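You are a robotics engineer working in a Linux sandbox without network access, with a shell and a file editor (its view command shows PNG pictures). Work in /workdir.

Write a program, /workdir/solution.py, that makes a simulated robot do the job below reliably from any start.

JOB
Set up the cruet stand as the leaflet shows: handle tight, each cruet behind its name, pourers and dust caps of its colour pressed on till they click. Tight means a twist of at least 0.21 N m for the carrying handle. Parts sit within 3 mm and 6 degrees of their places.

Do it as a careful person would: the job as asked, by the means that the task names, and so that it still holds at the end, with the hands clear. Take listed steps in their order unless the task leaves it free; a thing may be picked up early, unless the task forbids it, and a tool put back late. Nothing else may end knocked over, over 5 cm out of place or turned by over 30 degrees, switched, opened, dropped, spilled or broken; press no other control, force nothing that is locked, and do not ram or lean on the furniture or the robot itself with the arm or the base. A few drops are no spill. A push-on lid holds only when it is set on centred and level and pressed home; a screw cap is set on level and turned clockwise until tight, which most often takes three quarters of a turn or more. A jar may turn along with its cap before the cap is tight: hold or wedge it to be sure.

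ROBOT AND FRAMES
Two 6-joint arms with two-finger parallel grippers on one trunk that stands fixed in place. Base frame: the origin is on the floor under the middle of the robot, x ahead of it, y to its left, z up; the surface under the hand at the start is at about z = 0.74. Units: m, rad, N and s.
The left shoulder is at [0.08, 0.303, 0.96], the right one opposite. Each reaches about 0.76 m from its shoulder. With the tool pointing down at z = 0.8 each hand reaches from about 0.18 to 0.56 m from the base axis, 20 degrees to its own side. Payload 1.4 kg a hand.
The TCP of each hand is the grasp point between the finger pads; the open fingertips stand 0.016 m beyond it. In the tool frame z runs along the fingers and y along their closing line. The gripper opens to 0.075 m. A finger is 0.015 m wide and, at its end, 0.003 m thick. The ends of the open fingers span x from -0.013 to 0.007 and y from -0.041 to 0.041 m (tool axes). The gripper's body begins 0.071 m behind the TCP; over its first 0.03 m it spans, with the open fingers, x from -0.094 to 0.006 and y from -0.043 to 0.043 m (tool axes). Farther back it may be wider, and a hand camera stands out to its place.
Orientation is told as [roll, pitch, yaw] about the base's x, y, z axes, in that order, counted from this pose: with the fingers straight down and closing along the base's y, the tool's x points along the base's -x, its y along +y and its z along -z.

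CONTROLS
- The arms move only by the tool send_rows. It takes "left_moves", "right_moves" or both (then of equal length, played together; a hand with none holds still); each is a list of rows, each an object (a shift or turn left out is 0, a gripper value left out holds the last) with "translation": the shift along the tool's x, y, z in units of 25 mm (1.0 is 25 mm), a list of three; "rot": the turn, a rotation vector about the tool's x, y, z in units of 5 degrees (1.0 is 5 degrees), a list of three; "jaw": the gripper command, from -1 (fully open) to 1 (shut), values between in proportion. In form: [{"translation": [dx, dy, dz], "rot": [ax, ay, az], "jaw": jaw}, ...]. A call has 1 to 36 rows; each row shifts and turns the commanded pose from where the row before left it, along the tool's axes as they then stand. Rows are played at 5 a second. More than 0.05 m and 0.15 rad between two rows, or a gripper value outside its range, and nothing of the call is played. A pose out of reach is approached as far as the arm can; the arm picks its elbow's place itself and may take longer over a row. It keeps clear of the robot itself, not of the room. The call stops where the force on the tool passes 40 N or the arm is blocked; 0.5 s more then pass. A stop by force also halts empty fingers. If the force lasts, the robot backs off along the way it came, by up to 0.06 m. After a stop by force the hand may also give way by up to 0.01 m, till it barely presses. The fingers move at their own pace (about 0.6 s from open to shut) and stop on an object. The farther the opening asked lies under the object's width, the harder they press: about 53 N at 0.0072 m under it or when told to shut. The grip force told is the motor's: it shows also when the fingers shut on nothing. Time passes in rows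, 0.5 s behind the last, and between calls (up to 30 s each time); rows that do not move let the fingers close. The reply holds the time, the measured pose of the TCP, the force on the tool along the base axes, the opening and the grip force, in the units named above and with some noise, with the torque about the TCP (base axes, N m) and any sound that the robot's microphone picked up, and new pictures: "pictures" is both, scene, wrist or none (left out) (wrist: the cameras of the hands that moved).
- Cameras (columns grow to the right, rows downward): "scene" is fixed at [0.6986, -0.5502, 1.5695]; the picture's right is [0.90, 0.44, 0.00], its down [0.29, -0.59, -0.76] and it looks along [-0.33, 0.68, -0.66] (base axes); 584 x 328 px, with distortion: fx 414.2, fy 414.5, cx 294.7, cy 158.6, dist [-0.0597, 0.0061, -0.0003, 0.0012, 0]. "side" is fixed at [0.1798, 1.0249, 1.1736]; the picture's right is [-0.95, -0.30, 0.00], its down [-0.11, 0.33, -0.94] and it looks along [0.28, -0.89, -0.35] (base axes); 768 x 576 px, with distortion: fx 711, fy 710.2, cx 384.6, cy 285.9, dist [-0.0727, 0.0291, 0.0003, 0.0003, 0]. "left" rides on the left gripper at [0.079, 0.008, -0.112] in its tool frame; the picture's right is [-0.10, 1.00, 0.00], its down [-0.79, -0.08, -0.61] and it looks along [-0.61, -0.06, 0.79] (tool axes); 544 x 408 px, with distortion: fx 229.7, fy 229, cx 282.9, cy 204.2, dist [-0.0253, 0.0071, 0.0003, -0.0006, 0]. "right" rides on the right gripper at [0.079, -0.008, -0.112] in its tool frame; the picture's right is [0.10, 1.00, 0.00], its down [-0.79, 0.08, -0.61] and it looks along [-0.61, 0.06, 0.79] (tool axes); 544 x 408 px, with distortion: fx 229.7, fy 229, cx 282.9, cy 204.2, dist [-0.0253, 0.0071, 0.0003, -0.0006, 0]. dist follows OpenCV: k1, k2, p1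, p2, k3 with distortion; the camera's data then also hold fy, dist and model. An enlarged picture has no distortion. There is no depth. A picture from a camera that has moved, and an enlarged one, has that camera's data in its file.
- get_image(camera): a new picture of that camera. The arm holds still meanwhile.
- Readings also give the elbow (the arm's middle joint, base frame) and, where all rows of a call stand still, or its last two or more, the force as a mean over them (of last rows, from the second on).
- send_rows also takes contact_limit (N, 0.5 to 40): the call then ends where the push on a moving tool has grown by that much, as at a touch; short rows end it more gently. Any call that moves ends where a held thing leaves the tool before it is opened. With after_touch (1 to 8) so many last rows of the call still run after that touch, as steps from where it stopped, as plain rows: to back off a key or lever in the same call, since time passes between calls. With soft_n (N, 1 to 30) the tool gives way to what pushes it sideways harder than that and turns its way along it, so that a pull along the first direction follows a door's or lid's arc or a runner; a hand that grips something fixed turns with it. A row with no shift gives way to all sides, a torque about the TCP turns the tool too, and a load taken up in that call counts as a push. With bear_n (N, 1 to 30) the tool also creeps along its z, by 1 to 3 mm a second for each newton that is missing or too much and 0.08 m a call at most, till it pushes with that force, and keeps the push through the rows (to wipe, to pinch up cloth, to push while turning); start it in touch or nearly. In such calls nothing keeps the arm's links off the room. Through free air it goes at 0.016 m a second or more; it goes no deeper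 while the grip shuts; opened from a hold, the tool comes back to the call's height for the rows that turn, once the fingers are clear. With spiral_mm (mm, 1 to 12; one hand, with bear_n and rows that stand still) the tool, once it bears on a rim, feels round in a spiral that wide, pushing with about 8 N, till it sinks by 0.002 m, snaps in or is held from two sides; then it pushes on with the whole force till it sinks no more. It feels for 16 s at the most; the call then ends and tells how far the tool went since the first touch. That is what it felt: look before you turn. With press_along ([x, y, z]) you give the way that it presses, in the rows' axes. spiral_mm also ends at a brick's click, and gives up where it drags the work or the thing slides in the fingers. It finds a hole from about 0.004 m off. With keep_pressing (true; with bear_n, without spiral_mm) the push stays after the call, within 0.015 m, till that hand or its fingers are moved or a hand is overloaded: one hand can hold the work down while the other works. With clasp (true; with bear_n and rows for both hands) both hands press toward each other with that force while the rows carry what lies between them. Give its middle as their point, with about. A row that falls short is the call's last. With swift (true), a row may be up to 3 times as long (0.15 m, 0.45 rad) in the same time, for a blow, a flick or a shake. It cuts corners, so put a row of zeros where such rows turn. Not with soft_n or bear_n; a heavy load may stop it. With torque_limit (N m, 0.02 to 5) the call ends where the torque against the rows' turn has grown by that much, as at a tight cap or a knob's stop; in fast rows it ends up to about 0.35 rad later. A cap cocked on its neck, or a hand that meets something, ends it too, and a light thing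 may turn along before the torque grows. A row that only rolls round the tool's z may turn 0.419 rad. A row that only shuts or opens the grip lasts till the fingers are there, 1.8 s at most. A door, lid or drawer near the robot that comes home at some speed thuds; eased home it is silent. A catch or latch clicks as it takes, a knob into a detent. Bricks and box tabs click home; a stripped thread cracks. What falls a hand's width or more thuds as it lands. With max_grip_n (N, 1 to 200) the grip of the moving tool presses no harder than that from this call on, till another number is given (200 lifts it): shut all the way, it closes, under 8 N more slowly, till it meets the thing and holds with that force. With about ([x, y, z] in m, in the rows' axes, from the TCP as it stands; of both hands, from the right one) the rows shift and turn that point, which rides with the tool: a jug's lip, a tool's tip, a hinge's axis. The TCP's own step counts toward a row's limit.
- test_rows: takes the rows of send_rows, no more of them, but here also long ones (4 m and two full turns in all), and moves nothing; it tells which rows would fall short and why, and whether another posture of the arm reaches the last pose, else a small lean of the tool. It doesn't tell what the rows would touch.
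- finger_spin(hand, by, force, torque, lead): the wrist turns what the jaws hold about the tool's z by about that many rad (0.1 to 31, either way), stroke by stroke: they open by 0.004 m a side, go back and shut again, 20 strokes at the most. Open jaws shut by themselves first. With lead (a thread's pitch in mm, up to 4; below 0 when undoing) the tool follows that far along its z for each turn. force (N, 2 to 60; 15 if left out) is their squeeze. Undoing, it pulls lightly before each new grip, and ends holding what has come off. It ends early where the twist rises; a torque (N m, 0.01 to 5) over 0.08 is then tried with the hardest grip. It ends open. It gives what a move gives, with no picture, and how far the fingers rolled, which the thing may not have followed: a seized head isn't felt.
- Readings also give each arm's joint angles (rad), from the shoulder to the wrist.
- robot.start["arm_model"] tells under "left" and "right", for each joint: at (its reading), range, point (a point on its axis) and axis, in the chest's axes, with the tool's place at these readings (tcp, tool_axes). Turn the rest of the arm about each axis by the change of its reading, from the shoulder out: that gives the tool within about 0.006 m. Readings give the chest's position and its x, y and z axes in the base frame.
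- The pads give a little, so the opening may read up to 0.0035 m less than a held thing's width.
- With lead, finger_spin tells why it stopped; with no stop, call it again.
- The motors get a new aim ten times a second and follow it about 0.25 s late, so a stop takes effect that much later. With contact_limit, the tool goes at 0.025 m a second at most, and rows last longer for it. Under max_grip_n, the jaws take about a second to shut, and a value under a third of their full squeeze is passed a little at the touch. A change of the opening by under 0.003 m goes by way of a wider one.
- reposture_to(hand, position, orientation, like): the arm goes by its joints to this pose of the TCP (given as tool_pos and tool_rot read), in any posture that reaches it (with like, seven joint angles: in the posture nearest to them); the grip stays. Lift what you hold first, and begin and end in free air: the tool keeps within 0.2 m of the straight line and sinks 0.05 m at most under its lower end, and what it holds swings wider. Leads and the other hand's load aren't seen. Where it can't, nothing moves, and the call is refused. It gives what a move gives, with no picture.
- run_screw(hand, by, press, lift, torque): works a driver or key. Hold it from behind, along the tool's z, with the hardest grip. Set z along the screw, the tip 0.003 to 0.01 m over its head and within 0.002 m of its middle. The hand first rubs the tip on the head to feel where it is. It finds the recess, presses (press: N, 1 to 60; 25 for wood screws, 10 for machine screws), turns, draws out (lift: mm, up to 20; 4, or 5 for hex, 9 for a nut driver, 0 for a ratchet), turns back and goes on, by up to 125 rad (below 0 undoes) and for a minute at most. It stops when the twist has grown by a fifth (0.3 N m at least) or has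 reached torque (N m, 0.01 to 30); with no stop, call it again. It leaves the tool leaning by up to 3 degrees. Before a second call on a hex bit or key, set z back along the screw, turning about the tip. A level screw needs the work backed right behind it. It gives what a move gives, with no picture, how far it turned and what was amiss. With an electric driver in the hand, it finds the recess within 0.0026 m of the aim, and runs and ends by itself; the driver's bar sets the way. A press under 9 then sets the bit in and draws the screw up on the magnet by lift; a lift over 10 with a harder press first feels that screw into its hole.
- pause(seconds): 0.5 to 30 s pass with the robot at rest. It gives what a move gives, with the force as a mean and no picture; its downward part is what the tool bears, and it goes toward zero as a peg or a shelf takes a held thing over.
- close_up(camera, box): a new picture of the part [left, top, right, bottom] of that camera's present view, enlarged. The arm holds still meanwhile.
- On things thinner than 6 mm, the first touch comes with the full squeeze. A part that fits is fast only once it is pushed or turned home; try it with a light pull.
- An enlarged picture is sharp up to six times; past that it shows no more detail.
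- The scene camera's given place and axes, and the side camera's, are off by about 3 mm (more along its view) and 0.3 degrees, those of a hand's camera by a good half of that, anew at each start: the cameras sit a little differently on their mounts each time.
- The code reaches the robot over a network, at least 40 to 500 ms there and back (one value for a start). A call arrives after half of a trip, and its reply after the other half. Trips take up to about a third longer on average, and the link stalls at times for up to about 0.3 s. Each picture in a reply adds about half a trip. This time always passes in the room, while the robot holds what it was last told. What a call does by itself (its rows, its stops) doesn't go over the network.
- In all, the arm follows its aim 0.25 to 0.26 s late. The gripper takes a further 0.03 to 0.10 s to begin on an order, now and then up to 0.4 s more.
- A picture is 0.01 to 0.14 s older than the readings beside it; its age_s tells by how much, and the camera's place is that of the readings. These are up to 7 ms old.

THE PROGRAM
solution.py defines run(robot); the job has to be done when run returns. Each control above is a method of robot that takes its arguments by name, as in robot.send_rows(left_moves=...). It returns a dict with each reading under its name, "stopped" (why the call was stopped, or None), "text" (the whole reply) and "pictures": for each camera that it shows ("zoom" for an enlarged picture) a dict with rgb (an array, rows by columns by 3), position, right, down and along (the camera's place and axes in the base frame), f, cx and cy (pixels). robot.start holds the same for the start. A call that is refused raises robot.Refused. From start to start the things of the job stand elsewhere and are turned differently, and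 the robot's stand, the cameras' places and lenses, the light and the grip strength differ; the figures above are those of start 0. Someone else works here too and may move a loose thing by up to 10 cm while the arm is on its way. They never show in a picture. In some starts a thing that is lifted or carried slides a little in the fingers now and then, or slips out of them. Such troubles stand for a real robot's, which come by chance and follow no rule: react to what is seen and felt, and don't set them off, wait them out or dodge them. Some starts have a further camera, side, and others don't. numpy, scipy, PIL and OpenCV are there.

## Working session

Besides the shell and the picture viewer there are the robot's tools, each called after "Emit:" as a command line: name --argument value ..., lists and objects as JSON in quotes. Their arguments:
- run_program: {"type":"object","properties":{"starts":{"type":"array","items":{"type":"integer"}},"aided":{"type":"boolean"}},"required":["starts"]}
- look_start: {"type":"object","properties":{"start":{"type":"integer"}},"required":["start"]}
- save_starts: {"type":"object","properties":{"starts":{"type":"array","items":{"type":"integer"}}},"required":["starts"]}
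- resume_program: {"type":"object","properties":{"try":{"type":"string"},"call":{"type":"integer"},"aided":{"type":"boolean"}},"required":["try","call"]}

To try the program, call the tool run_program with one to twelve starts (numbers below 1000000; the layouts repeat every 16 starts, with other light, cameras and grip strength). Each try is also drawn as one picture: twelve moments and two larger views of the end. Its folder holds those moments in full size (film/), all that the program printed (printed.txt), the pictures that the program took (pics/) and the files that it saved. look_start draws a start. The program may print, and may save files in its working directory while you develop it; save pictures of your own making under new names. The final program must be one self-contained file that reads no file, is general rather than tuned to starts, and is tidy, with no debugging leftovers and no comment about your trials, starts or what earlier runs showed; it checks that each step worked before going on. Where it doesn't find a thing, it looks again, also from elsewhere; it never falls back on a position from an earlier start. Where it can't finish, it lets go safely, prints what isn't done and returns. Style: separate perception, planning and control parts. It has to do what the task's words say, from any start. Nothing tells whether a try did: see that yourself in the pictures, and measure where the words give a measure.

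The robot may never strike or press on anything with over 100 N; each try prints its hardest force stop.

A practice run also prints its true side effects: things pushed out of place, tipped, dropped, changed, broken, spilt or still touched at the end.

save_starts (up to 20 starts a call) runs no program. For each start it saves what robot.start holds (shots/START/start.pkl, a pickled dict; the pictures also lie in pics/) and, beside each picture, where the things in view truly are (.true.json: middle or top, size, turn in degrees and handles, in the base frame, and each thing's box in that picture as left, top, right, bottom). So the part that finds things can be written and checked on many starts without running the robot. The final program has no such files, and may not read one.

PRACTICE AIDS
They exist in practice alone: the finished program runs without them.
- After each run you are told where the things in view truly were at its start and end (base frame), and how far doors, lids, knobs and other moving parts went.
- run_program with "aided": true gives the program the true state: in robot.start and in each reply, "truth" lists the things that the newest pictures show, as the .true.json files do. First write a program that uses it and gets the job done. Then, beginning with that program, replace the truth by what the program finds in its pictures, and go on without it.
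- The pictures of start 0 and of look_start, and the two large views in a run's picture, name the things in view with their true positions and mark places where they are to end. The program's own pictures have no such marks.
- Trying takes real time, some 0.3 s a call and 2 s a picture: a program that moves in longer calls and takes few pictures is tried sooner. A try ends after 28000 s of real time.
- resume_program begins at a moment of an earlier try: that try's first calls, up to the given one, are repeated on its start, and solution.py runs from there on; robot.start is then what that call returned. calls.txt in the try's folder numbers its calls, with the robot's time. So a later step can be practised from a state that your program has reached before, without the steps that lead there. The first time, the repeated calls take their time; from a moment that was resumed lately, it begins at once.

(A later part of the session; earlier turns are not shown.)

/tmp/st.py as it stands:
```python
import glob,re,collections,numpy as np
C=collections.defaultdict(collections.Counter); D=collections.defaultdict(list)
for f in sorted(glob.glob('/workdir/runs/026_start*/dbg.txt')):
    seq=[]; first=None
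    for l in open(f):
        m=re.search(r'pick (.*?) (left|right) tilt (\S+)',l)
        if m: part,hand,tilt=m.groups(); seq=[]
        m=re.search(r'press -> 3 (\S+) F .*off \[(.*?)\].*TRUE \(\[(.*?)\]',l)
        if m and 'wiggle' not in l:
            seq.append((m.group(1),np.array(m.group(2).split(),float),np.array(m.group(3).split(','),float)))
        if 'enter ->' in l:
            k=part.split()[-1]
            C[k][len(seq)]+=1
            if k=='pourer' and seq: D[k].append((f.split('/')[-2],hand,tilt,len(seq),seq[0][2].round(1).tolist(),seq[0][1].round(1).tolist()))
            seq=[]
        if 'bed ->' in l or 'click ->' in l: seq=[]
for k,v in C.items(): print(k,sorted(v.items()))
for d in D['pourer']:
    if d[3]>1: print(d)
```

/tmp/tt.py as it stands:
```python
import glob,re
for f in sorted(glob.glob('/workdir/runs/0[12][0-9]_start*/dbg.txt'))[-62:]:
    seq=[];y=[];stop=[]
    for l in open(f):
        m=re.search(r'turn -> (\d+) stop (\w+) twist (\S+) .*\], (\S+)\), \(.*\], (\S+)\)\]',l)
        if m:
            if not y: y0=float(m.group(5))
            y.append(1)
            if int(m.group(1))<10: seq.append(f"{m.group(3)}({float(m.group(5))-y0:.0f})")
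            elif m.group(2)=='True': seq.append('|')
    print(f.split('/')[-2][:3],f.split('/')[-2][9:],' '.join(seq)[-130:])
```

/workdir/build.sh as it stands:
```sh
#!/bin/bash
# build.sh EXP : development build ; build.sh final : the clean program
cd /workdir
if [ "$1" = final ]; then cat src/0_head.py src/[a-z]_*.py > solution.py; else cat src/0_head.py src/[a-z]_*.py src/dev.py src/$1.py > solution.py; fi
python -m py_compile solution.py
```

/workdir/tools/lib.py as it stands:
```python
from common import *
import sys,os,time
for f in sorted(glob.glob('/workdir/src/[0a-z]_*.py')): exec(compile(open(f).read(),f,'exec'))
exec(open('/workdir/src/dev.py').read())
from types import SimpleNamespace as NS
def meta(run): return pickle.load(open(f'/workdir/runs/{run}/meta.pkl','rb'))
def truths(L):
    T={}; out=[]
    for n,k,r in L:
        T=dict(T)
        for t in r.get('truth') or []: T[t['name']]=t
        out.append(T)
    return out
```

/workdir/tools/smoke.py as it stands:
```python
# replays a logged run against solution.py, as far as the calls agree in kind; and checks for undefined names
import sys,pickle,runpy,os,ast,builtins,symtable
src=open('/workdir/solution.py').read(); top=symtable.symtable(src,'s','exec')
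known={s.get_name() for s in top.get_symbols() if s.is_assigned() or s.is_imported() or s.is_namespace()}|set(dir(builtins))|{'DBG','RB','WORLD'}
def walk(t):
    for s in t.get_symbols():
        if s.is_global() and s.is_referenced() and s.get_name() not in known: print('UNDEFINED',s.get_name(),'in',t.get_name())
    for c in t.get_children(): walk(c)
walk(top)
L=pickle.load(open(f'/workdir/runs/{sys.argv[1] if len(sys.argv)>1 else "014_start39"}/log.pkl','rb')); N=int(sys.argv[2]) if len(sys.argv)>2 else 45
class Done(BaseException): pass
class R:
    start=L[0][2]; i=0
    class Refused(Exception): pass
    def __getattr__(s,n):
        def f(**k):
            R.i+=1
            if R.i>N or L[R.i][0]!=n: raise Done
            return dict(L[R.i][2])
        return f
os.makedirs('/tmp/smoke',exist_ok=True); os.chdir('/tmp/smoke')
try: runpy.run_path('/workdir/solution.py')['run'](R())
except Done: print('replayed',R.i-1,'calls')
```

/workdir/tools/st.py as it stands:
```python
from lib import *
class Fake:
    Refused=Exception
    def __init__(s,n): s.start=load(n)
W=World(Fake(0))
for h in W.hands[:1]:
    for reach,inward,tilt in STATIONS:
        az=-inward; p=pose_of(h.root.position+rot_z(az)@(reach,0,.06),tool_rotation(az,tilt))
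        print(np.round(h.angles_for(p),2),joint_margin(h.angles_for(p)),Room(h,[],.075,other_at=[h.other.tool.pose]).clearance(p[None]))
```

Emit:
run_program --starts '[546,92,94,44,57,67,80,13]' --aided true

```text
start 546: the program ran to its end; ended at 718 s after 480 calls; force stops 0; side effects: none; picture: runs/027_start546/film.png
truly, at the start (base frame, m): marble base middle [0.4, 0.064, 0.787], turned -90.0 degrees; walnut guard middle [0.28, 0.22, 0.746], turned -173.0 degrees; oil cruet middle [0.478, 0.227, 0.804], turned -35.0 degrees; vinegar cruet middle [0.289, 0.3, 0.804], turned 173.0 degrees; carrying handle middle [0.451, -0.207, 0.806], turned -93.0 degrees; green pourer middle [0.455, -0.148, 0.783], turned -93.0 degrees; green dust cap middle [0.306, 0.008, 0.751], turned -60.0 degrees; red pourer middle [0.458, -0.09, 0.783], turned -93.0 degrees; red dust cap middle [0.303, -0.106, 0.751], turned -87.0 degrees; peg block middle [0.454, -0.15, 0.754], turned -93.0 degrees; leaflet middle [0.643, 0.117, 0.873], turned -93.0 degrees; green name slat middle [0.33, -0.498, 0.749], turned -90.0 degrees; long dark slat middle [0.275, -0.498, 0.749], turned -90.0 degrees; long dark slat middle [0.385, -0.498, 0.749], turned -90.0 degrees; long dark slat middle [0.44, -0.498, 0.749], turned -90.0 degrees
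truly, at the end (base frame, m): marble base middle [0.399, 0.064, 0.787], turned -91.0 degrees; walnut guard middle [0.409, 0.064, 0.816], turned 89.0 degrees; oil cruet middle [0.409, 0.111, 0.82], turned -124.0 degrees; vinegar cruet middle [0.408, 0.018, 0.82], turned 171.0 degrees; carrying handle middle [0.408, 0.064, 0.882], turned -12.0 degrees; green pourer middle [0.409, 0.111, 0.899], turned -162.0 degrees; green dust cap middle [0.409, 0.111, 0.927], turned -29.0 degrees; red pourer middle [0.408, 0.018, 0.899], turned -4.0 degrees; red dust cap middle [0.408, 0.018, 0.927], turned -78.0 degrees; peg block middle [0.453, -0.148, 0.754], turned -94.0 degrees; long dark slat middle [0.275, -0.498, 0.749], turned -90.0 degrees; green name slat middle [0.33, -0.498, 0.749], turned -90.0 degrees; long dark slat middle [0.385, -0.498, 0.749], turned -90.0 degrees; long dark slat middle [0.44, -0.498, 0.749], turned -90.0 degrees; leaflet middle [0.643, 0.117, 0.873], turned -93.0 degrees; long pale slat middle [0.495, -0.498, 0.749], turned -90.0 degrees
The cruet stand is set up.

start 92: the program ran to its end; ended at 738 s after 514 calls; force stops 0; side effects: none; picture: runs/027_start92/film.png
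truly, at the start (base frame, m): marble base middle [0.518, 0.106, 0.787], turned -78.0 degrees; walnut guard middle [0.337, 0.173, 0.746], turned -89.0 degrees; oil cruet middle [0.546, 0.3, 0.804], turned 148.0 degrees; vinegar cruet middle [0.43, 0.393, 0.804], turned 119.0 degrees; carrying handle middle [0.506, -0.188, 0.806], turned -109.0 degrees; green pourer middle [0.526, -0.131, 0.783], turned -109.0 degrees; green dust cap middle [0.426, -0.028, 0.751], turned -143.0 degrees; red pourer middle [0.545, -0.076, 0.783], turned -109.0 degrees; red dust cap middle [0.363, 0.0, 0.751], turned -90.0 degrees; long dark slat middle [0.325, -0.448, 0.749], turned -90.0 degrees; green name slat middle [0.38, -0.448, 0.749], turned -90.0 degrees; long dark slat middle [0.435, -0.448, 0.749], turned -90.0 degrees; long dark slat middle [0.49, -0.448, 0.749], turned -90.0 degrees; floor board middle [0.325, -0.673, 0.747], turned -90.0 degrees; floor board middle [0.387, -0.673, 0.747], turned -90.0 degrees; long pale slat middle [0.545, -0.448, 0.749], turned -90.0 degrees
truly, at the end (base frame, m): marble base middle [0.518, 0.105, 0.787], turned -78.0 degrees; walnut guard middle [0.527, 0.108, 0.816], turned -78.0 degrees; oil cruet middle [0.516, 0.153, 0.82], turned 71.0 degrees; vinegar cruet middle [0.536, 0.062, 0.82], turned 92.0 degrees; carrying handle middle [0.526, 0.107, 0.882], turned -28.0 degrees; green pourer middle [0.516, 0.153, 0.899], turned -128.0 degrees; green dust cap middle [0.516, 0.153, 0.927], turned -151.0 degrees; red pourer middle [0.536, 0.062, 0.899], turned -60.0 degrees; red dust cap middle [0.536, 0.062, 0.927], turned -90.0 degrees; long dark slat middle [0.325, -0.448, 0.749], turned -90.0 degrees; green name slat middle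 [0.38, -0.448, 0.749], turned -90.0 degrees; peg block middle [0.524, -0.131, 0.754], turned -111.0 degrees; long dark slat middle [0.435, -0.448, 0.749], turned -90.0 degrees; long dark slat middle [0.49, -0.448, 0.749], turned -90.0 degrees; long pale slat middle [0.545, -0.448, 0.749], turned -90.0 degrees; leaflet middle [0.698, 0.145, 0.873], turned -91.0 degrees
The cruet stand is set up.

start 94: the program ran to its end; ended at 759 s after 558 calls; force stops 0; side effects: none; picture: runs/027_start94/film.png
truly, at the start (base frame, m): marble base middle [0.54, 0.034, 0.787], turned 92.0 degrees; walnut guard middle [0.322, -0.115, 0.746], turned -135.0 degrees; oil cruet middle [0.706, 0.101, 0.804], turned -152.0 degrees; vinegar cruet middle [0.748, 0.227, 0.804], turned -21.0 degrees; carrying handle middle [0.392, -0.248, 0.806], turned -132.0 degrees; green pourer middle [0.432, -0.204, 0.783], turned -132.0 degrees; green dust cap middle [0.359, 0.006, 0.751], turned -119.0 degrees; red pourer middle [0.471, -0.16, 0.783], turned -132.0 degrees; red dust cap middle [0.408, -0.131, 0.751], turned -121.0 degrees; leaflet middle [0.331, -0.643, 0.873], turned -135.0 degrees; long pale slat middle [0.21, -0.49, 0.749], turned -135.0 degrees; long dark slat middle [0.249, -0.529, 0.749], turned -135.0 degrees; long dark slat middle [0.171, -0.451, 0.749], turned -135.0 degrees; long dark slat middle [0.132, -0.412, 0.749], turned -135.0 degrees; green name slat middle [0.093, -0.373, 0.749], turned -135.0 degrees; long dark slat middle [0.054, -0.334, 0.749], turned -135.0 degrees
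truly, at the end (base frame, m): marble base middle [0.54, 0.034, 0.787], turned 92.0 degrees; walnut guard middle [0.531, 0.033, 0.816], turned -88.0 degrees; oil cruet middle [0.532, -0.014, 0.82], turned -120.0 degrees; vinegar cruet middle [0.528, 0.081, 0.82], turned -98.0 degrees; carrying handle middle [0.531, 0.034, 0.882], turned -53.0 degrees; green pourer middle [0.532, -0.014, 0.899], turned -74.0 degrees; green dust cap middle [0.532, -0.014, 0.927], turned -100.0 degrees; red pourer middle [0.528, 0.081, 0.899], turned -140.0 degrees; red dust cap middle [0.528, 0.081, 0.927], turned -52.0 degrees; peg block middle [0.43, -0.204, 0.754], turned -132.0 degrees; long dark slat middle [0.132, -0.412, 0.749], turned -135.0 degrees; green name slat middle [0.093, -0.373, 0.749], turned -135.0 degrees; long dark slat middle [0.171, -0.451, 0.749], turned -135.0 degrees; long dark slat middle [0.054, -0.334, 0.749], turned -135.0 degrees; long pale slat middle [0.21, -0.49, 0.749], turned -135.0 degrees; long dark slat middle [0.249, -0.529, 0.749], turned -135.0 degrees
green cruet: stopped in row 1 (left hand): the held thing left the tool; the commanded pose is now the measured one
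red cap: the red cap is not where it was
The cruet stand is set up.

start 44: the program ran to its end; ended at 761 s after 496 calls; force stops 0; side effects: none; picture: runs/027_start44/film.png
truly, at the start (base frame, m): marble base middle [0.518, 0.106, 0.787], turned -78.0 degrees; walnut guard middle [0.337, 0.174, 0.746], turned -89.0 degrees; oil cruet middle [0.546, 0.3, 0.804], turned 148.0 degrees; vinegar cruet middle [0.43, 0.393, 0.804], turned 119.0 degrees; carrying handle middle [0.506, -0.187, 0.806], turned -109.0 degrees; green pourer middle [0.526, -0.131, 0.783], turned -109.0 degrees; green dust cap middle [0.426, -0.028, 0.751], turned -143.0 degrees; red pourer middle [0.545, -0.076, 0.783], turned -109.0 degrees; red dust cap middle [0.363, 0.0, 0.751], turned -90.0 degrees; long dark slat middle [0.325, -0.448, 0.749], turned -90.0 degrees; green name slat middle [0.38, -0.448, 0.749], turned -90.0 degrees; long dark slat middle [0.435, -0.448, 0.749], turned -90.0 degrees; long dark slat middle [0.49, -0.448, 0.749], turned -90.0 degrees; floor board middle [0.325, -0.673, 0.747], turned -90.0 degrees; floor board middle [0.387, -0.673, 0.747], turned -90.0 degrees; long pale slat middle [0.545, -0.448, 0.749], turned -90.0 degrees
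truly, at the end (base frame, m): marble base middle [0.518, 0.106, 0.787], turned -78.0 degrees; walnut guard middle [0.527, 0.108, 0.816], turned -78.0 degrees; oil cruet middle [0.517, 0.154, 0.82], turned 70.0 degrees; vinegar cruet middle [0.536, 0.062, 0.82], turned 89.0 degrees; carrying handle middle [0.527, 0.108, 0.882], turned -26.0 degrees; green pourer middle [0.517, 0.154, 0.899], turned -160.0 degrees; green dust cap middle [0.517, 0.154, 0.927], turned -149.0 degrees; red pourer middle [0.536, 0.062, 0.899], turned -50.0 degrees; red dust cap middle [0.536, 0.062, 0.927], turned -158.0 degrees; long dark slat middle [0.325, -0.448, 0.749], turned -90.0 degrees; green name slat middle [0.38, -0.448, 0.749], turned -90.0 degrees; peg block middle [0.522, -0.13, 0.754], turned -111.0 degrees; long dark slat middle [0.435, -0.448, 0.749], turned -90.0 degrees; long dark slat middle [0.49, -0.448, 0.749], turned -90.0 degrees; long pale slat middle [0.545, -0.448, 0.749], turned -90.0 degrees; leaflet middle [0.698, 0.145, 0.873], turned -91.0 degrees
The cruet stand is set up.

start 57: the program ran to its end; ended at 697 s after 508 calls; force stops 0; side effects: none; picture: runs/027_start57/film.png
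truly, at the start (base frame, m): marble base middle [0.441, 0.074, 0.787], turned 120.0 degrees; walnut guard middle [0.299, 0.177, 0.746], turned 80.0 degrees; oil cruet middle [0.413, 0.256, 0.804], turned -18.0 degrees; vinegar cruet middle [0.402, 0.401, 0.804], turned -148.0 degrees; carrying handle middle [0.455, -0.212, 0.806], turned -85.0 degrees; green pourer middle [0.45, -0.152, 0.783], turned -85.0 degrees; green dust cap middle [0.337, -0.067, 0.751], turned -100.0 degrees; red pourer middle [0.445, -0.094, 0.783], turned -85.0 degrees; red dust cap middle [0.233, -0.058, 0.751], turned -29.0 degrees; peg block middle [0.45, -0.154, 0.754], turned -85.0 degrees; leaflet middle [0.66, 0.149, 0.873], turned -95.0 degrees; green name slat middle [0.33, -0.498, 0.749], turned -90.0 degrees; long dark slat middle [0.275, -0.498, 0.749], turned -90.0 degrees
truly, at the end (base frame, m): marble base middle [0.441, 0.074, 0.787], turned 120.0 degrees; walnut guard middle [0.433, 0.07, 0.816], turned 119.0 degrees; oil cruet middle [0.456, 0.029, 0.82], turned 22.0 degrees; vinegar cruet middle [0.41, 0.111, 0.82], turned 151.0 degrees; carrying handle middle [0.433, 0.069, 0.882], turned 1.0 degrees; green pourer middle [0.456, 0.029, 0.899], turned 4.0 degrees; green dust cap middle [0.456, 0.029, 0.927], turned -132.0 degrees; red pourer middle [0.41, 0.111, 0.899], turned -154.0 degrees; red dust cap middle [0.41, 0.111, 0.927], turned 104.0 degrees; peg block middle [0.449, -0.154, 0.754], turned -86.0 degrees; long dark slat middle [0.275, -0.498, 0.749], turned -90.0 degrees; green name slat middle [0.33, -0.498, 0.749], turned -90.0 degrees; long dark slat middle [0.385, -0.498, 0.749], turned -90.0 degrees; long dark slat middle [0.44, -0.498, 0.749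], turned -90.0 degrees; long pale slat middle [0.495, -0.498, 0.749], turned -90.0 degrees; leaflet middle [0.66, 0.149, 0.873], turned -95.0 degrees
The cruet stand is set up.

start 67: the program ran to its end; ended at 706 s after 493 calls; force stops 0; side effects: none; picture: runs/027_start67/film.png
truly, at the start (base frame, m): marble base middle [0.492, 0.035, 0.787], turned 84.0 degrees; walnut guard middle [0.367, 0.075, 0.746], turned 75.0 degrees; oil cruet middle [0.658, 0.215, 0.804], turned 160.0 degrees; vinegar cruet middle [0.567, 0.243, 0.804], turned -116.0 degrees; carrying handle middle [0.529, -0.28, 0.806], turned -101.0 degrees; green pourer middle [0.54, -0.221, 0.783], turned -101.0 degrees; green dust cap middle [0.432, -0.083, 0.751], turned -87.0 degrees; red pourer middle [0.55, -0.164, 0.783], turned -101.0 degrees; red dust cap middle [0.345, -0.215, 0.751], turned -130.0 degrees; long dark slat middle [0.325, -0.548, 0.749], turned -90.0 degrees; green name slat middle [0.38, -0.548, 0.749], turned -90.0 degrees; long dark slat middle [0.435, -0.548, 0.749], turned -90.0 degrees; long dark slat middle [0.49, -0.548, 0.749], turned -90.0 degrees; floor board middle [0.325, -0.773, 0.747], turned -90.0 degrees; long pale slat middle [0.545, -0.548, 0.749], turned -90.0 degrees; floor board middle [0.387, -0.773, 0.747], turned -90.0 degrees
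truly, at the end (base frame, m): marble base middle [0.491, 0.035, 0.787], turned 85.0 degrees; walnut guard middle [0.482, 0.036, 0.816], turned 85.0 degrees; oil cruet middle [0.477, -0.011, 0.82], turned -177.0 degrees; vinegar cruet middle [0.486, 0.084, 0.82], turned 159.0 degrees; carrying handle middle [0.482, 0.036, 0.882], turned -38.0 degrees; green pourer middle [0.477, -0.011, 0.899], turned -27.0 degrees; green dust cap middle [0.477, -0.011, 0.927], turned -92.0 degrees; red pourer middle [0.486, 0.084, 0.899], turned -105.0 degrees; red dust cap middle [0.486, 0.084, 0.927], turned -64.0 degrees; peg block middle [0.538, -0.222, 0.754], turned -100.0 degrees; long dark slat middle [0.325, -0.548, 0.749], turned -90.0 degrees; green name slat middle [0.38, -0.548, 0.749], turned -90.0 degrees; long dark slat middle [0.435, -0.548, 0.749], turned -90.0 degrees
The cruet stand is set up.

start 80: the program ran to its end; ended at 866 s after 454 calls; force stops 0; side effects: none; picture: runs/027_start80/film.png
truly, at the start (base frame, m): marble base middle [0.461, 0.498, 0.787], turned 145.0 degrees; walnut guard middle [0.45, 0.211, 0.746], turned -122.0 degrees; oil cruet middle [0.56, 0.168, 0.804], turned -105.0 degrees; vinegar cruet middle [0.463, 0.348, 0.804], turned -157.0 degrees; carrying handle middle [0.502, -0.039, 0.806], turned -124.0 degrees; green pourer middle [0.535, 0.011, 0.783], turned -124.0 degrees; green dust cap middle [0.381, -0.004, 0.751], turned -64.0 degrees; red pourer middle [0.568, 0.06, 0.783], turned -124.0 degrees; red dust cap middle [0.301, -0.086, 0.751], turned -112.0 degrees; long dark slat middle [0.325, -0.448, 0.749], turned -90.0 degrees; green name slat middle [0.38, -0.448, 0.749], turned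 -90.0 degrees; long dark slat middle [0.435, -0.448, 0.749], turned -90.0 degrees; long dark slat middle [0.49, -0.448, 0.749], turned -90.0 degrees; long pale slat middle [0.545, -0.448, 0.749], turned -90.0 degrees; floor board middle [0.325, -0.673, 0.747], turned -90.0 degrees; long dark slat middle [0.6, -0.448, 0.749], turned -90.0 degrees
truly, at the end (base frame, m): marble base middle [0.461, 0.498, 0.787], turned 145.0 degrees; walnut guard middle [0.455, 0.49, 0.816], turned 145.0 degrees; oil cruet middle [0.493, 0.463, 0.82], turned -20.0 degrees; vinegar cruet middle [0.418, 0.517, 0.82], turned 167.0 degrees; carrying handle middle [0.456, 0.49, 0.882], turned -19.0 degrees; green pourer middle [0.493, 0.463, 0.899], turned 21.0 degrees; green dust cap middle [0.493, 0.463, 0.927], turned -29.0 degrees; red pourer middle [0.418, 0.517, 0.899], turned -101.0 degrees; red dust cap middle [0.418, 0.517, 0.927], turned 92.0 degrees; long dark slat middle [0.325, -0.448, 0.749], turned -90.0 degrees; green name slat middle [0.38, -0.448, 0.749], turned -90.0 degrees; long dark slat middle [0.435, -0.448, 0.749], turned -90.0 degrees; long dark slat middle [0.49, -0.448, 0.749], turned -90.0 degrees; long pale slat middle [0.545, -0.448, 0.749], turned -90.0 degrees; peg block middle [0.532, 0.01, 0.754], turned -124.0 degrees
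The cruet stand is set up.

start 13: the program ran to its end; ended at 631 s after 458 calls; force stops 0; side effects: none; picture: runs/027_start13/film.png
truly, at the start (base frame, m): marble base middle [0.458, 0.136, 0.787], turned -88.0 degrees; walnut guard middle [0.359, 0.101, 0.746], turned -92.0 degrees; oil cruet middle [0.437, 0.324, 0.804], turned 25.0 degrees; vinegar cruet middle [0.371, 0.408, 0.804], turned -179.0 degrees; carrying handle middle [0.519, -0.167, 0.806], turned -78.0 degrees; green pourer middle [0.507, -0.108, 0.783], turned -78.0 degrees; green dust cap middle [0.395, -0.039, 0.751], turned -15.0 degrees; red pourer middle [0.494, -0.052, 0.783], turned -78.0 degrees; red dust cap middle [0.313, -0.108, 0.751], turned -115.0 degrees; long dark slat middle [0.275, -0.448, 0.749], turned -90.0 degrees; green name slat middle [0.33, -0.448, 0.749], turned -90.0 degrees; long dark slat middle [0.385, -0.448, 0.749], turned -90.0 degrees; long dark slat middle [0.44, -0.448, 0.749], turned -90.0 degrees; long pale slat middle [0.495, -0.448, 0.749], turned -90.0 degrees; floor board middle [0.275, -0.673, 0.747], turned -90.0 degrees; floor board middle [0.337, -0.673, 0.747], turned -90.0 degrees
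truly, at the end (base frame, m): marble base middle [0.457, 0.136, 0.787], turned -88.0 degrees; walnut guard middle [0.466, 0.136, 0.816], turned -89.0 degrees; oil cruet middle [0.464, 0.184, 0.82], turned -63.0 degrees; vinegar cruet middle [0.467, 0.089, 0.82], turned 155.0 degrees; carrying handle middle [0.466, 0.136, 0.882], turned 12.0 degrees; green pourer middle [0.464, 0.184, 0.899], turned -106.0 degrees; green dust cap middle [0.464, 0.184, 0.927], turned -13.0 degrees; red pourer middle [0.467, 0.089, 0.899], turned -25.0 degrees; red dust cap middle [0.467, 0.089, 0.927], turned -142.0 degrees; long dark slat middle [0.275, -0.448, 0.749], turned -90.0 degrees; green name slat middle [0.33, -0.448, 0.749], turned -90.0 degrees; long dark slat middle [0.385, -0.448, 0.749], turned -90.0 degrees; peg block middle [0.505, -0.112, 0.754], turned -76.0 degrees; long dark slat middle [0.44, -0.448, 0.749], turned -90.0 degrees; long pale slat middle [0.495, -0.448, 0.749], turned -90.0 degrees; leaflet middle [0.672, 0.131, 0.873], turned -92.0 degrees
The cruet stand is set up.
```

```bash
cd /workdir && sed -i 's/026_start/027_start/' /tmp/st.py && python /tmp/st.py; sed -i 's/0\[12\]\[0-9\]_start/027_start/' /tmp/tt.py; python /tmp/tt.py
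```

```text
guard [(0, 4), (1, 2), (2, 2)]
handle [(0, 2), (1, 2), (2, 1), (3, 3)]
cruet [(0, 20), (1, 8), (2, 2), (3, 2)]
pourer [(0, 6), (1, 9), (4, 1)]
cap [(0, 10), (1, 6)]
('027_start13', 'left', '0.60', 4, [-1.3, 1.7, 16.0], [-1.1, -1.3, 15.4])
027 13 | 0.47(-1)
027 44 | 0.25(0) 0.26(0) 0.47(0)
027 546 | 0.37(0) 0.40(0) 0.58(0)
027 57 | 0.46(0)
027 67 | 0.68(1)
027 80 | 0.09(0) 0.11(0) 0.01(0) | 0.29(0) 0.33(0) 0.41(0) 0.52(0)
027 92 | 0.20(0) 0.38(0) 0.69(0)
027 94 | 0.07(0) 0.11(0) 0.10(0) | 0.39(0) 0.43(0) 0.31(0) 0.71(0)
```

```bash
cd /workdir && ./build.sh final && python tools/smoke.py 2>&1 | tail -3; awk 'length>120' solution.py | wc -l; wc -l solution.py; python -m pyflakes solution.py 2>&1 | head; grep -n "open(\|pickle\|truth\|dbg\|import " solution.py; cat src/0_head.py src/n_run.py src/l_scout.py
```

```text
replayed 46 calls
0
2540 solution.py
python3.13: No module named pyflakes
14:from collections import namedtuple
15:from contextlib import contextmanager
16:from functools import lru_cache
17:from itertools import compress, cycle, product
19:import cv2
20:import numpy as np
21:from scipy.ndimage import distance_transform_edt
22:from scipy.sparse.csgraph import dijkstra
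23:from scipy.spatial import ConvexHull
24:from scipy.spatial.transform import Rotation
"""Sets up the cruet stand as its leaflet shows: guard, carrying handle, cruets, pourers, dust caps.

Perception  Solid models of the parts are searched for in wide pictures and fitted to the edges in enlarged ones.
            One Kalman filter holds the parts' poses together with the errors of the arms and the cameras.
Planning    Chooses the hand, the grip, the side to work from, free routes and places to look from.
Control     Moves the soft arms to measured targets and makes them push with given forces.
The job     Takes each part and seats it while both hand cameras watch. The handle is screwed on until the twist
            shows it tight; pourers and caps are pressed until they click. Each step is checked, and a part that has
            been moved or dropped is searched for and taken again.

Units are m, rad and N, unless told otherwise.
"""

from collections import namedtuple
from contextlib import contextmanager
from functools import lru_cache
from itertools import compress, cycle, product

import cv2
import numpy as np
from scipy.ndimage import distance_transform_edt
from scipy.sparse.csgraph import dijkstra
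from scipy.spatial import ConvexHull
from scipy.spatial.transform import Rotation



def connect(robot):
    belief = Belief()
    left, right = Hand(robot, belief, 'left'), Hand(robot, belief, 'right')
    left.other, right.other = right, left
    fixed_eyes = [Eye(robot, belief, name) for name in ('scene', 'side') if name in robot.start['pictures']]
    return World(belief, [left, right], fixed_eyes)


def run(robot):
    job = Job(connect(robot))
    for _ in range(ROUNDS):
        try:
            if not job.surveyed:
                job.survey()
            job.assemble()
            if not job.inspect():
                break
        except (Setback, ArithmeticError, LookupError, ValueError) as trouble:
            print('The round was cut short: %s.' % trouble)
    undone = [part.name for part, seat in job.world.seats.items() if not seat.holds(part)]
    print('Not done: %s.' % ', '.join(undone) if undone else 'The cruet stand is set up.')


# ======================================================================================
# The job: getting about and looking round
# ======================================================================================

# Places high over the near edge of the table to look from: reach, turn toward the middle, tilt.
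STATIONS = [(0.24, 0.3, 0.25), (0.3, 0.7, 0.15), (0.3, -0.2, 0.4), (0.2, 0.0, 0.2)]


class Scout:
    """Moves the hands about without touching anything, and finds things with them."""

    def __init__(self, world):
        self.world, self.rng, self.surveyed, self.searched = world, np.random.default_rng(0), False, set()

    def room(self, hand):
        return Room(hand, self.world.others(hand.load), hand.opening, hand.load, [hand.other.tool.pose])

    def travel(self, hand, goal):
        route = None if goal is None else plan_route(self.room(hand), hand.tool.pose, goal, self.rng)
        if route is None:
            raise Setback('the %s hand has no free way' % hand.name)
        for corner in route:
            hand.move(corner)

    def try_travel(self, hand, goal):
        """A journey that is worth making but that the job can do without."""
        route = None if goal is None else plan_route(self.room(hand), hand.tool.pose, goal, self.rng)
        for corner in route if route is not None and span(hand, hand.tool.pose, goal) > 0.01 else ():
            hand.move(corner)

    def make_way(self, hand, working_poses):
        self.try_travel(hand, plan_retreat(hand, working_poses))

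    def go_to_stations(self, station):
        reach, inward, tilt = station
        for hand in self.world.hands:
            azimuth = -np.sign(hand.root.position[1]) * inward
            position = hand.root.position + rot_z(azimuth) @ (reach, 0, 0.06)
            if hand.load is None:
                self.try_travel(hand, pose_of(position, tool_rotation(azimuth, tilt)))

    def find_base(self):
        """Finds the base in whichever camera shows it best; gives the views, placed relative to it."""
        world, base = self.world, self.world.base
        for station in STATIONS:
            self.go_to_stations(station)
            views = [world.wide_view(eye) for eye in world.eyes]
            found = {view: search([Evidence(view, [])], base.kind, base.kind.rests['standing'])[0] for view in views}
            for view in sorted(views, key=lambda view: -found[view][0]):
                if found[view][0] > GOOD_SCORE and base.lost:
                    base.put(None, found[view][1], spread((30, 30, 0.1), (0.05, 0.05, 5)))
                    base.lost = world.fit(view, view.eye.camera, [base]).get(base, 0) < GOOD_FIT
            if not base.lost:
                break
        else:
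            raise Setback('the base is nowhere to be seen')
        views = [view for view in views
                 if found[view][0] > GOOD_SCORE and world.sees(view.eye, base) or view.eye not in world.hands]
        return {view: inverse(base.pose) @ view.eye.camera.pose for view in views}

    def survey(self):
        """Finds everything on the table, and meanwhile learns from the base how each arm truly stands."""
        world, base = self.world, self.world.base
        for hand in world.hands:
            fingers = carry(hand.tool.pose, [[0, y, z] for y in (-0.05, 0.05) for z in (-0.03, 0.02)])
            world.fit(world.enlarged_view(hand, hand.tool, fingers), hand.camera, [hand.tool])
        views = self.find_base()

        def aligned_views():
            for view, on_base in views.items():
                view.pose = base.pose @ on_base
            return list(views)

        world.find_leaflets(aligned_views())
        for hand in world.hands:
            self.make_way(hand.other, [pose_of(base.position + UP * 0.22, tool_rotation(0, 0))])
            tried, measured = [hand.camera.position], sum(view.eye is hand for view in views)
            while measured < 3 and len(tried) < 6:
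                self.try_travel(hand, plan_view(hand, base, world.others(), tried))
                tried.append(hand.camera.position)
                if world.sees(hand, base):
                    views[world.wide_view(hand)] = inverse(base.pose) @ hand.camera.pose
                    measured += 1
        world.find_leaflets(aligned_views())
        for name in ('rack', *ORDER):
            world.find(world.parts[name], list(views))
        world.table = np.array([part.position for part in world.others() if part is not world.parts['other leaflet']])
        self.surveyed = True
        self.look_round(fresh=False)

    def suspects(self, eyes):
        """The loose things that the eyes' whole pictures do not show in their places."""
        world = self.world
        views = [world.wide_view(eye) for eye in eyes]
        loose = [part for part in world.others() if part.parent is None and not part.is_leaflet]
        return [part for part in loose if world.has_moved(part, views)]

    def check_places(self, hand):
        """Makes sure from where the hand is that no loose thing has been moved. A suspect is looked at enlarged;
        one that has just been searched for and found again is believed to be there."""
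        suspects = [part for part in self.suspects([hand]) if part not in self.searched]
        moved = [part for part in suspects if self.world.track([hand], [part], part.skin)[part] is False]
        for part in moved:
            part.lost = True
            self.searched.add(part)
        if moved:
            raise Setback('the %s is not where it was' % moved[0].name)

    def search_for_lost(self):
        """Searches fresh views for all that is lost; gives the things that were only glimpsed."""
        world = self.world
        views = [world.wide_view(eye) for eye in world.eyes]
        return [part for part in world.missing() if world.find_again(part, views) and part.lost]

    def look_closer(self, part):
        for hand in self.world.hands:
            if hand.load is None:
                self.try_travel(hand, plan_view(hand, part, self.world.others(), [hand.camera.position]))

    def look_round(self, fresh=True):
        """Searches for all that is lost: from where the cameras are, then from one station after another."""
        for part in self.suspects(self.world.eyes) if fresh else ():
            part.lost = True
        for station in [None, *STATIONS]:
            if not self.world.missing():
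                return
            if station is not None:
                self.go_to_stations(station)
            for part in self.search_for_lost():
                if part.lost:
                    self.look_closer(part)
                    self.search_for_lost()
```

```bash
cd /workdir && cat src/h_world.py; grep -n "#" solution.py | grep -v "=====" | cut -c1-150
```

```text
# ======================================================================================
# Perception: what is known of the table
# ======================================================================================

GOOD_FIT, GOOD_SCORE, GOOD_TRUST, EXPECTED = 0.4, 0.25, 0.5, 0.35
ON_TABLE, FALLEN, ASKEW = spread((4, 4, 0.1), (0.1, 0.1, 3)), spread((4, 4, 1.5), 5), spread(4, 8)

Guess = namedtuple('Guess', 'score pose host doubt')


class Part(Frame):
    """A thing on the table. It is lost until a picture has shown it; fast: clicked on or screwed tight."""

    def __init__(self, belief, name):
        self.name, self.kind, self.lost, self.fast = name, KINDS[name], True, False
        self.is_leaflet, self.origin, self.width, self.failed_grasps = 'leaflet' in name, None, None, []
        super().__init__(belief, None, np.eye(4), ON_TABLE, self.kind.shape)

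    @property
    def skin(self):
        return carry(self.pose, self.shape.skin)

    @property
    def grip(self):
        """How it is held, while it is."""
        return Grip(inverse(self.local), self.width)

    def put(self, parent, pose, covariance):
        self.attach(parent, pose if parent is None else inverse(parent.pose) @ pose, covariance)
        self.lost = False

    def lies_under(self, part, pose):
        """Whether the middle of a part at that pose is over this thing."""
        middle = carry(inverse(self.pose) @ pose, part.shape.middle)
        return np.all((middle > self.shape.low)[:2] & (middle < self.shape.high)[:2])

    def rides_on(self, frame):
        return self.parent is frame or isinstance(self.parent, Part) and self.parent.rides_on(frame)


class World:
    """The parts and their seats, and the eyes that measure them: the fixed cameras and the hands."""

    def __init__(self, belief, hands, fixed_eyes):
        self.belief, self.hands, self.eyes = belief, hands, fixed_eyes + hands
        self.parts = {name: Part(belief, name) for name in KINDS}
        self.base, self.seats, self.table = self.parts['base'], plan_seats(self.parts), None
        self.trunk = Frame(belief, None, np.eye(4), spread(0, 0), TRUNK)

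    @property
    def robot_parts(self):
        return [self.trunk, *(hand.tool for hand in self.hands)]

    def others(self, *parts):
        return [other for other in self.parts.values() if other not in parts and not other.lost]

    def missing(self):
        return [part for part in self.parts.values() if part.lost and not part.is_leaflet]

    def fit(self, view, camera, bodies):
        """Fits the bodies in a view, leaving out those that don't fit; gives the quality of each that shows."""
        scenery, qualities = [*self.others(), *self.robot_parts], {}
        while bodies:
            saved = self.belief.save()
            found = fit_view(self.belief, view, camera, bodies, scenery)
            qualities.update(found)
            if min(found.values(), default=1) >= GOOD_FIT:
                break
            self.belief.restore(saved)
            bodies = [body for body in found if found[body] > min(found.values())]
        view.pose = camera.pose
        return qualities

    def enlarged_view(self, eye, body, points):
        middle = points.mean(axis=0)
        doubt = np.sqrt(np.trace(self.belief.doubt(body, eye.camera, middle)))
        return eye.picture(points, 6 + 1.5 * doubt * eye.lens.f / norm(middle - eye.camera.position))

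    def sees(self, eye, part):
        """Measures a part in an enlarged picture; tells whether it is there."""
        return self.fit(self.enlarged_view(eye, part, part.skin), eye.camera, [part]).get(part, 0) >= GOOD_FIT

    def track(self, eyes, bodies, points):
        """Measures bodies that may have shifted, in each eye's enlarged picture of the points.

        Tells for each whether it fits in any picture; None if it shows in none."""
        seen = dict.fromkeys(bodies)
        for body in bodies:
            held = any(body is hand.load for hand in self.hands)
            body.loosen(spread(0.5, 0.6) if held else spread(*body.kind.play))
        for eye in eyes:
            view, before = self.enlarged_view(eye, bodies[0], points), self.belief.save()
            found = self.fit(view, eye.camera, bodies)
            strays = [body for body in found if found[body] < GOOD_FIT and not seen[body]]
            if strays:
                after = self.belief.save()
                self.belief.restore(before)
                for body in strays:
                    body.loosen(spread((5, 5, 0), (0, 0, 4)) if body.parent is None else spread(4, 6))
                again = self.fit(view, eye.camera, bodies)
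                caught = any(again.get(body, 0) >= GOOD_FIT for body in strays)
                if caught and sum(again.values()) > sum(found.values()) + 0.15:
                    found = again
                else:
                    self.belief.restore(after)
            seen.update({body: bool(seen[body]) or quality >= GOOD_FIT for body, quality in found.items()})
        return seen

    def wide_view(self, eye):
        """A whole picture, with the depth at which the arms block it."""
        view = eye.picture()
        pixels = view.coarse_pixels(4)
        blind = np.minimum(cast_rays(view, pixels, placed(self.robot_parts))[0], 9)
        for hand in self.hands:
            balls = arm_balls(hand, hand.tool.pose[None])[0]
            for ball, radius, depth in zip(balls, BALL_RADII, carry(inverse(view.pose), balls)[:, 2]):
                if hand is not eye and depth > radius:
                    covered = norm(pixels - view.project(ball)) < view.f * radius / depth
                    blind[covered] = np.minimum(blind[covered], depth)
        view.eye, view.blind = eye, view.enlarged(cv2.erode(blind, np.ones((3, 3))))
        return view

    def evidence_on(self, part, views):
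        """The views' evidence for a part among all else that is known, and what rides on the part."""
        riders = [other for other in self.others() if other.rides_on(part)]
        known = placed(self.others(part, *riders))
        evidences = [Evidence(view, known) for view in views]
        return evidences, [(rider.shape, inverse(part.pose) @ rider.pose) for rider in riders]

    def has_moved(self, part, views):
        """Whether the views show bare table in the part's place, or show the part beside it."""
        evidences, _ = self.evidence_on(part, views)
        shifts = grid((-20, -20), (20, 20), 1) * 0.006
        scores = sum(evidence.scores([(part.shape, part.pose)], shifts) for evidence in evidences)
        here = scores[norm(shifts) < 0.009].max()
        return here < -0.2 or scores.max() > max(here, 0) + GOOD_SCORE

    def sightings(self, part, evidences, riders, way, support=None):
        """Scores and poses for a part that rests in a given way, on the table or on a support."""
        rest, area = part.kind.rests[way], SEARCH_AREA
        if support is not None:
            area = support.position[:2] + [[-0.09], [0.09]]
            rest = rest if way == 'in the rack' else raised(rest, carry(support.pose, support.kind.mark)[2] - TABLE_Z)
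        found = search(evidences, part.kind, rest, area, riders)
        return [(score, pose) for score, pose in found
                if score > GOOD_SCORE and (support is None or support.lies_under(part, pose))]

    def rests_for(self, part, fallen):
        """The ways in which a part may rest, each with its support or None for the table."""
        rack = self.parts['rack']
        supports = [self.parts[name] for name in ('base', 'guard', 'rack') if fallen and part in self.seats]
        for way in part.kind.rests:
            if way == 'in the rack':
                yield from [(way, rack)] * (not rack.lost)
            elif way != 'lying' or fallen:
                yield way, None
                yield from ((way, support) for support in supports if support is not part and not support.lost)

    def find(self, part, views):
        """Searches the views for a thing as it stands at the outset."""
        evidences, riders = self.evidence_on(part, views)
        for rest in self.rests_for(part, fallen=False):
            for _, pose in self.sightings(part, evidences, riders, *rest):
                return part.put(None, pose, ON_TABLE)

    def find_leaflets(self, views):
        """Searches the views for the leaflet, and then for the other one, which stands next to it in line."""
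        first, second = self.parts['leaflet'], self.parts['other leaflet']
        first.lost = second.lost = True

        def poses(leaflet, yaw):
            evidences = [PrintEvidence(view, placed(self.others())) for view in views]
            found = search(evidences, leaflet.kind, spin(yaw) @ leaflet.kind.rests['standing'])
            return [pose for score, pose in found if score > 0]

        for pose in poses(first, 0)[:1]:
            first.put(None, pose, ON_TABLE)
            for other in poses(second, yaw_of(pose)):
                if second.lost and np.all(np.abs((inverse(pose) @ other)[:2, 3]) < (0.8, 0.12)):
                    second.put(None, other, ON_TABLE)

    def guesses(self, part, evidences, riders):
        """Where a thing may be: where it was last, on its seat, at rest elsewhere, or leaning on something."""
        score = lambda pose: sum(evidence.scores([(part.shape, pose)], np.zeros((1, 3)))[0] for evidence in evidences)
        yield Guess(score(part.pose) + EXPECTED, part.pose, part.parent, FALLEN)
        seat, supports = self.seats.get(part), placed(self.others(part, self.parts['other leaflet']))
        if seat is not None and not seat.host.lost:
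            pose = max((raised(seat.pose, height) for height in np.arange(0, seat.depth + 0.003, 0.003)), key=score)
            yield Guess(score(pose) + EXPECTED, pose, seat.host, FALLEN)
        for rest in self.rests_for(part, fallen=True):
            for plainness, pose in self.sightings(part, evidences, riders, *rest):
                yield Guess(plainness, pose, None, ON_TABLE if lean_of(pose) < 0.5 else FALLEN)
                if lean_of(pose) > 0.5:
                    yield Guess(plainness, turned_about(carry(pose, part.shape.middle), np.pi, pose), None, FALLEN)
        for place in traces(evidences, part.kind, supports) if seat is not None and supports else ():
            for plainness, pose in search_askew(evidences, part.kind, place)[:3]:
                yield Guess(plainness, pose, None, ASKEW)

    def find_again(self, part, views):
        """Searches fresh views for a lost thing and measures it in enlarged ones. Tells whether it was at least
        glimpsed; it is then left with that pose."""
        evidences, riders = self.evidence_on(part, views)
        guesses = best_first(guess for guess in self.guesses(part, evidences, riders) if guess.score > GOOD_SCORE)
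        glimpses = []
        while guesses and len(glimpses) < 4:
            middles = np.array([carry(guess.pose, part.shape.middle) for guess in guesses])
            near = norm(middles - middles[0]) < part.shape.radius
            rivals, guesses = list(compress(guesses, near)), list(compress(guesses, ~near))
            skin = carry(rivals[0].pose, part.shape.skin)
            open_views = [evidence.view for evidence in evidences if evidence.lookup(skin)[2].mean() > 0.3]
            open_views.sort(key=lambda view: view.pixel_size(middles[0]))
            glimpses.append(self.examine(part, rivals, [view.eye for view in open_views]))
            if not part.lost:
                return True
        for trust, pose in best_first(glimpses):
            if trust > 0:
                part.attach(None, pose, FALLEN)
                return True
        return False

    def examine(self, part, rivals, eyes):
        """Fits rival guesses in the eyes' enlarged pictures and gives the best one's trust and pose.
        If the trust is high enough, the part is taken to be there."""
        points = np.vstack([carry(guess.pose, part.shape.skin) for guess in rivals])
        views = {eye: eye.picture(points, 12) for eye in eyes}
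        outcomes, before = [], (part.parent, self.belief.save())
        for guess in rivals:
            part.put(guess.host, guess.pose, guess.doubt)
            qualities = [quality for eye in eyes for quality in self.fit(views[eye], eye.camera, [part]).values()]
            trust = sum(qualities) - len(qualities) * (0.43 if guess.doubt is ASKEW else 0.35)
            outcomes.append((trust, part.pose, (guess.host, self.belief.save())))
            self.belief.restore(before[1])
        trust, pose, after = best_first(outcomes)[0]
        part.lost = trust < GOOD_TRUST
        part.parent, state = before if part.lost else after
        self.belief.restore(state)
        return trust, pose
32:# Geometry: poses are 4 x 4 matrices in the robot's base frame
123:# Arm kinematics, in the frame of the arm's root; both arms share these angles:
124:# azimuth, shoulder, elbow, wrist pitch, wrist yaw, roll
183:# Perception: solid models
186:# Looks of each surface, as (log red/green, log blue/green, log brightness): mean and spread.
383:# Perception: the parts, the things around them and the robot (sizes in mm)
475:    # height, extent in x, inner and outer face; then the trust in the edges up to the next level
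582:# Perception: pictures, and fitting the models to their edges
749:# Perception: one Kalman filter over a tree of frames (arms, cameras, parts)
968:# Perception: searching wide views for a thing
1148:# Perception: what is known of the table
1387:# Planning: where each part belongs
1462:# Planning: free room, routes, grasps and viewpoints
1472:# Grip: the tool's pose in a part's frame, the part's width there, and by how much more the fingers are opened.
1473:# Transfer: who takes a part and how, with the tool's poses at which it is put down.
1809:# Control: one arm. Its joints are springs with friction, so each aim is the wanted angle
1810:# plus a lead for the friction plus the twist that gives the wanted force.
2034:# The job: getting about and looking round
2037:# Places high over the near edge of the table to look from: reach, turn toward the middle, tilt.
2168:# The job: taking each part and seating it
```

```bash
cd /workdir && cp solution.py old/final_4.py && cp -r src old/src_4
```

```text
(no output)
```

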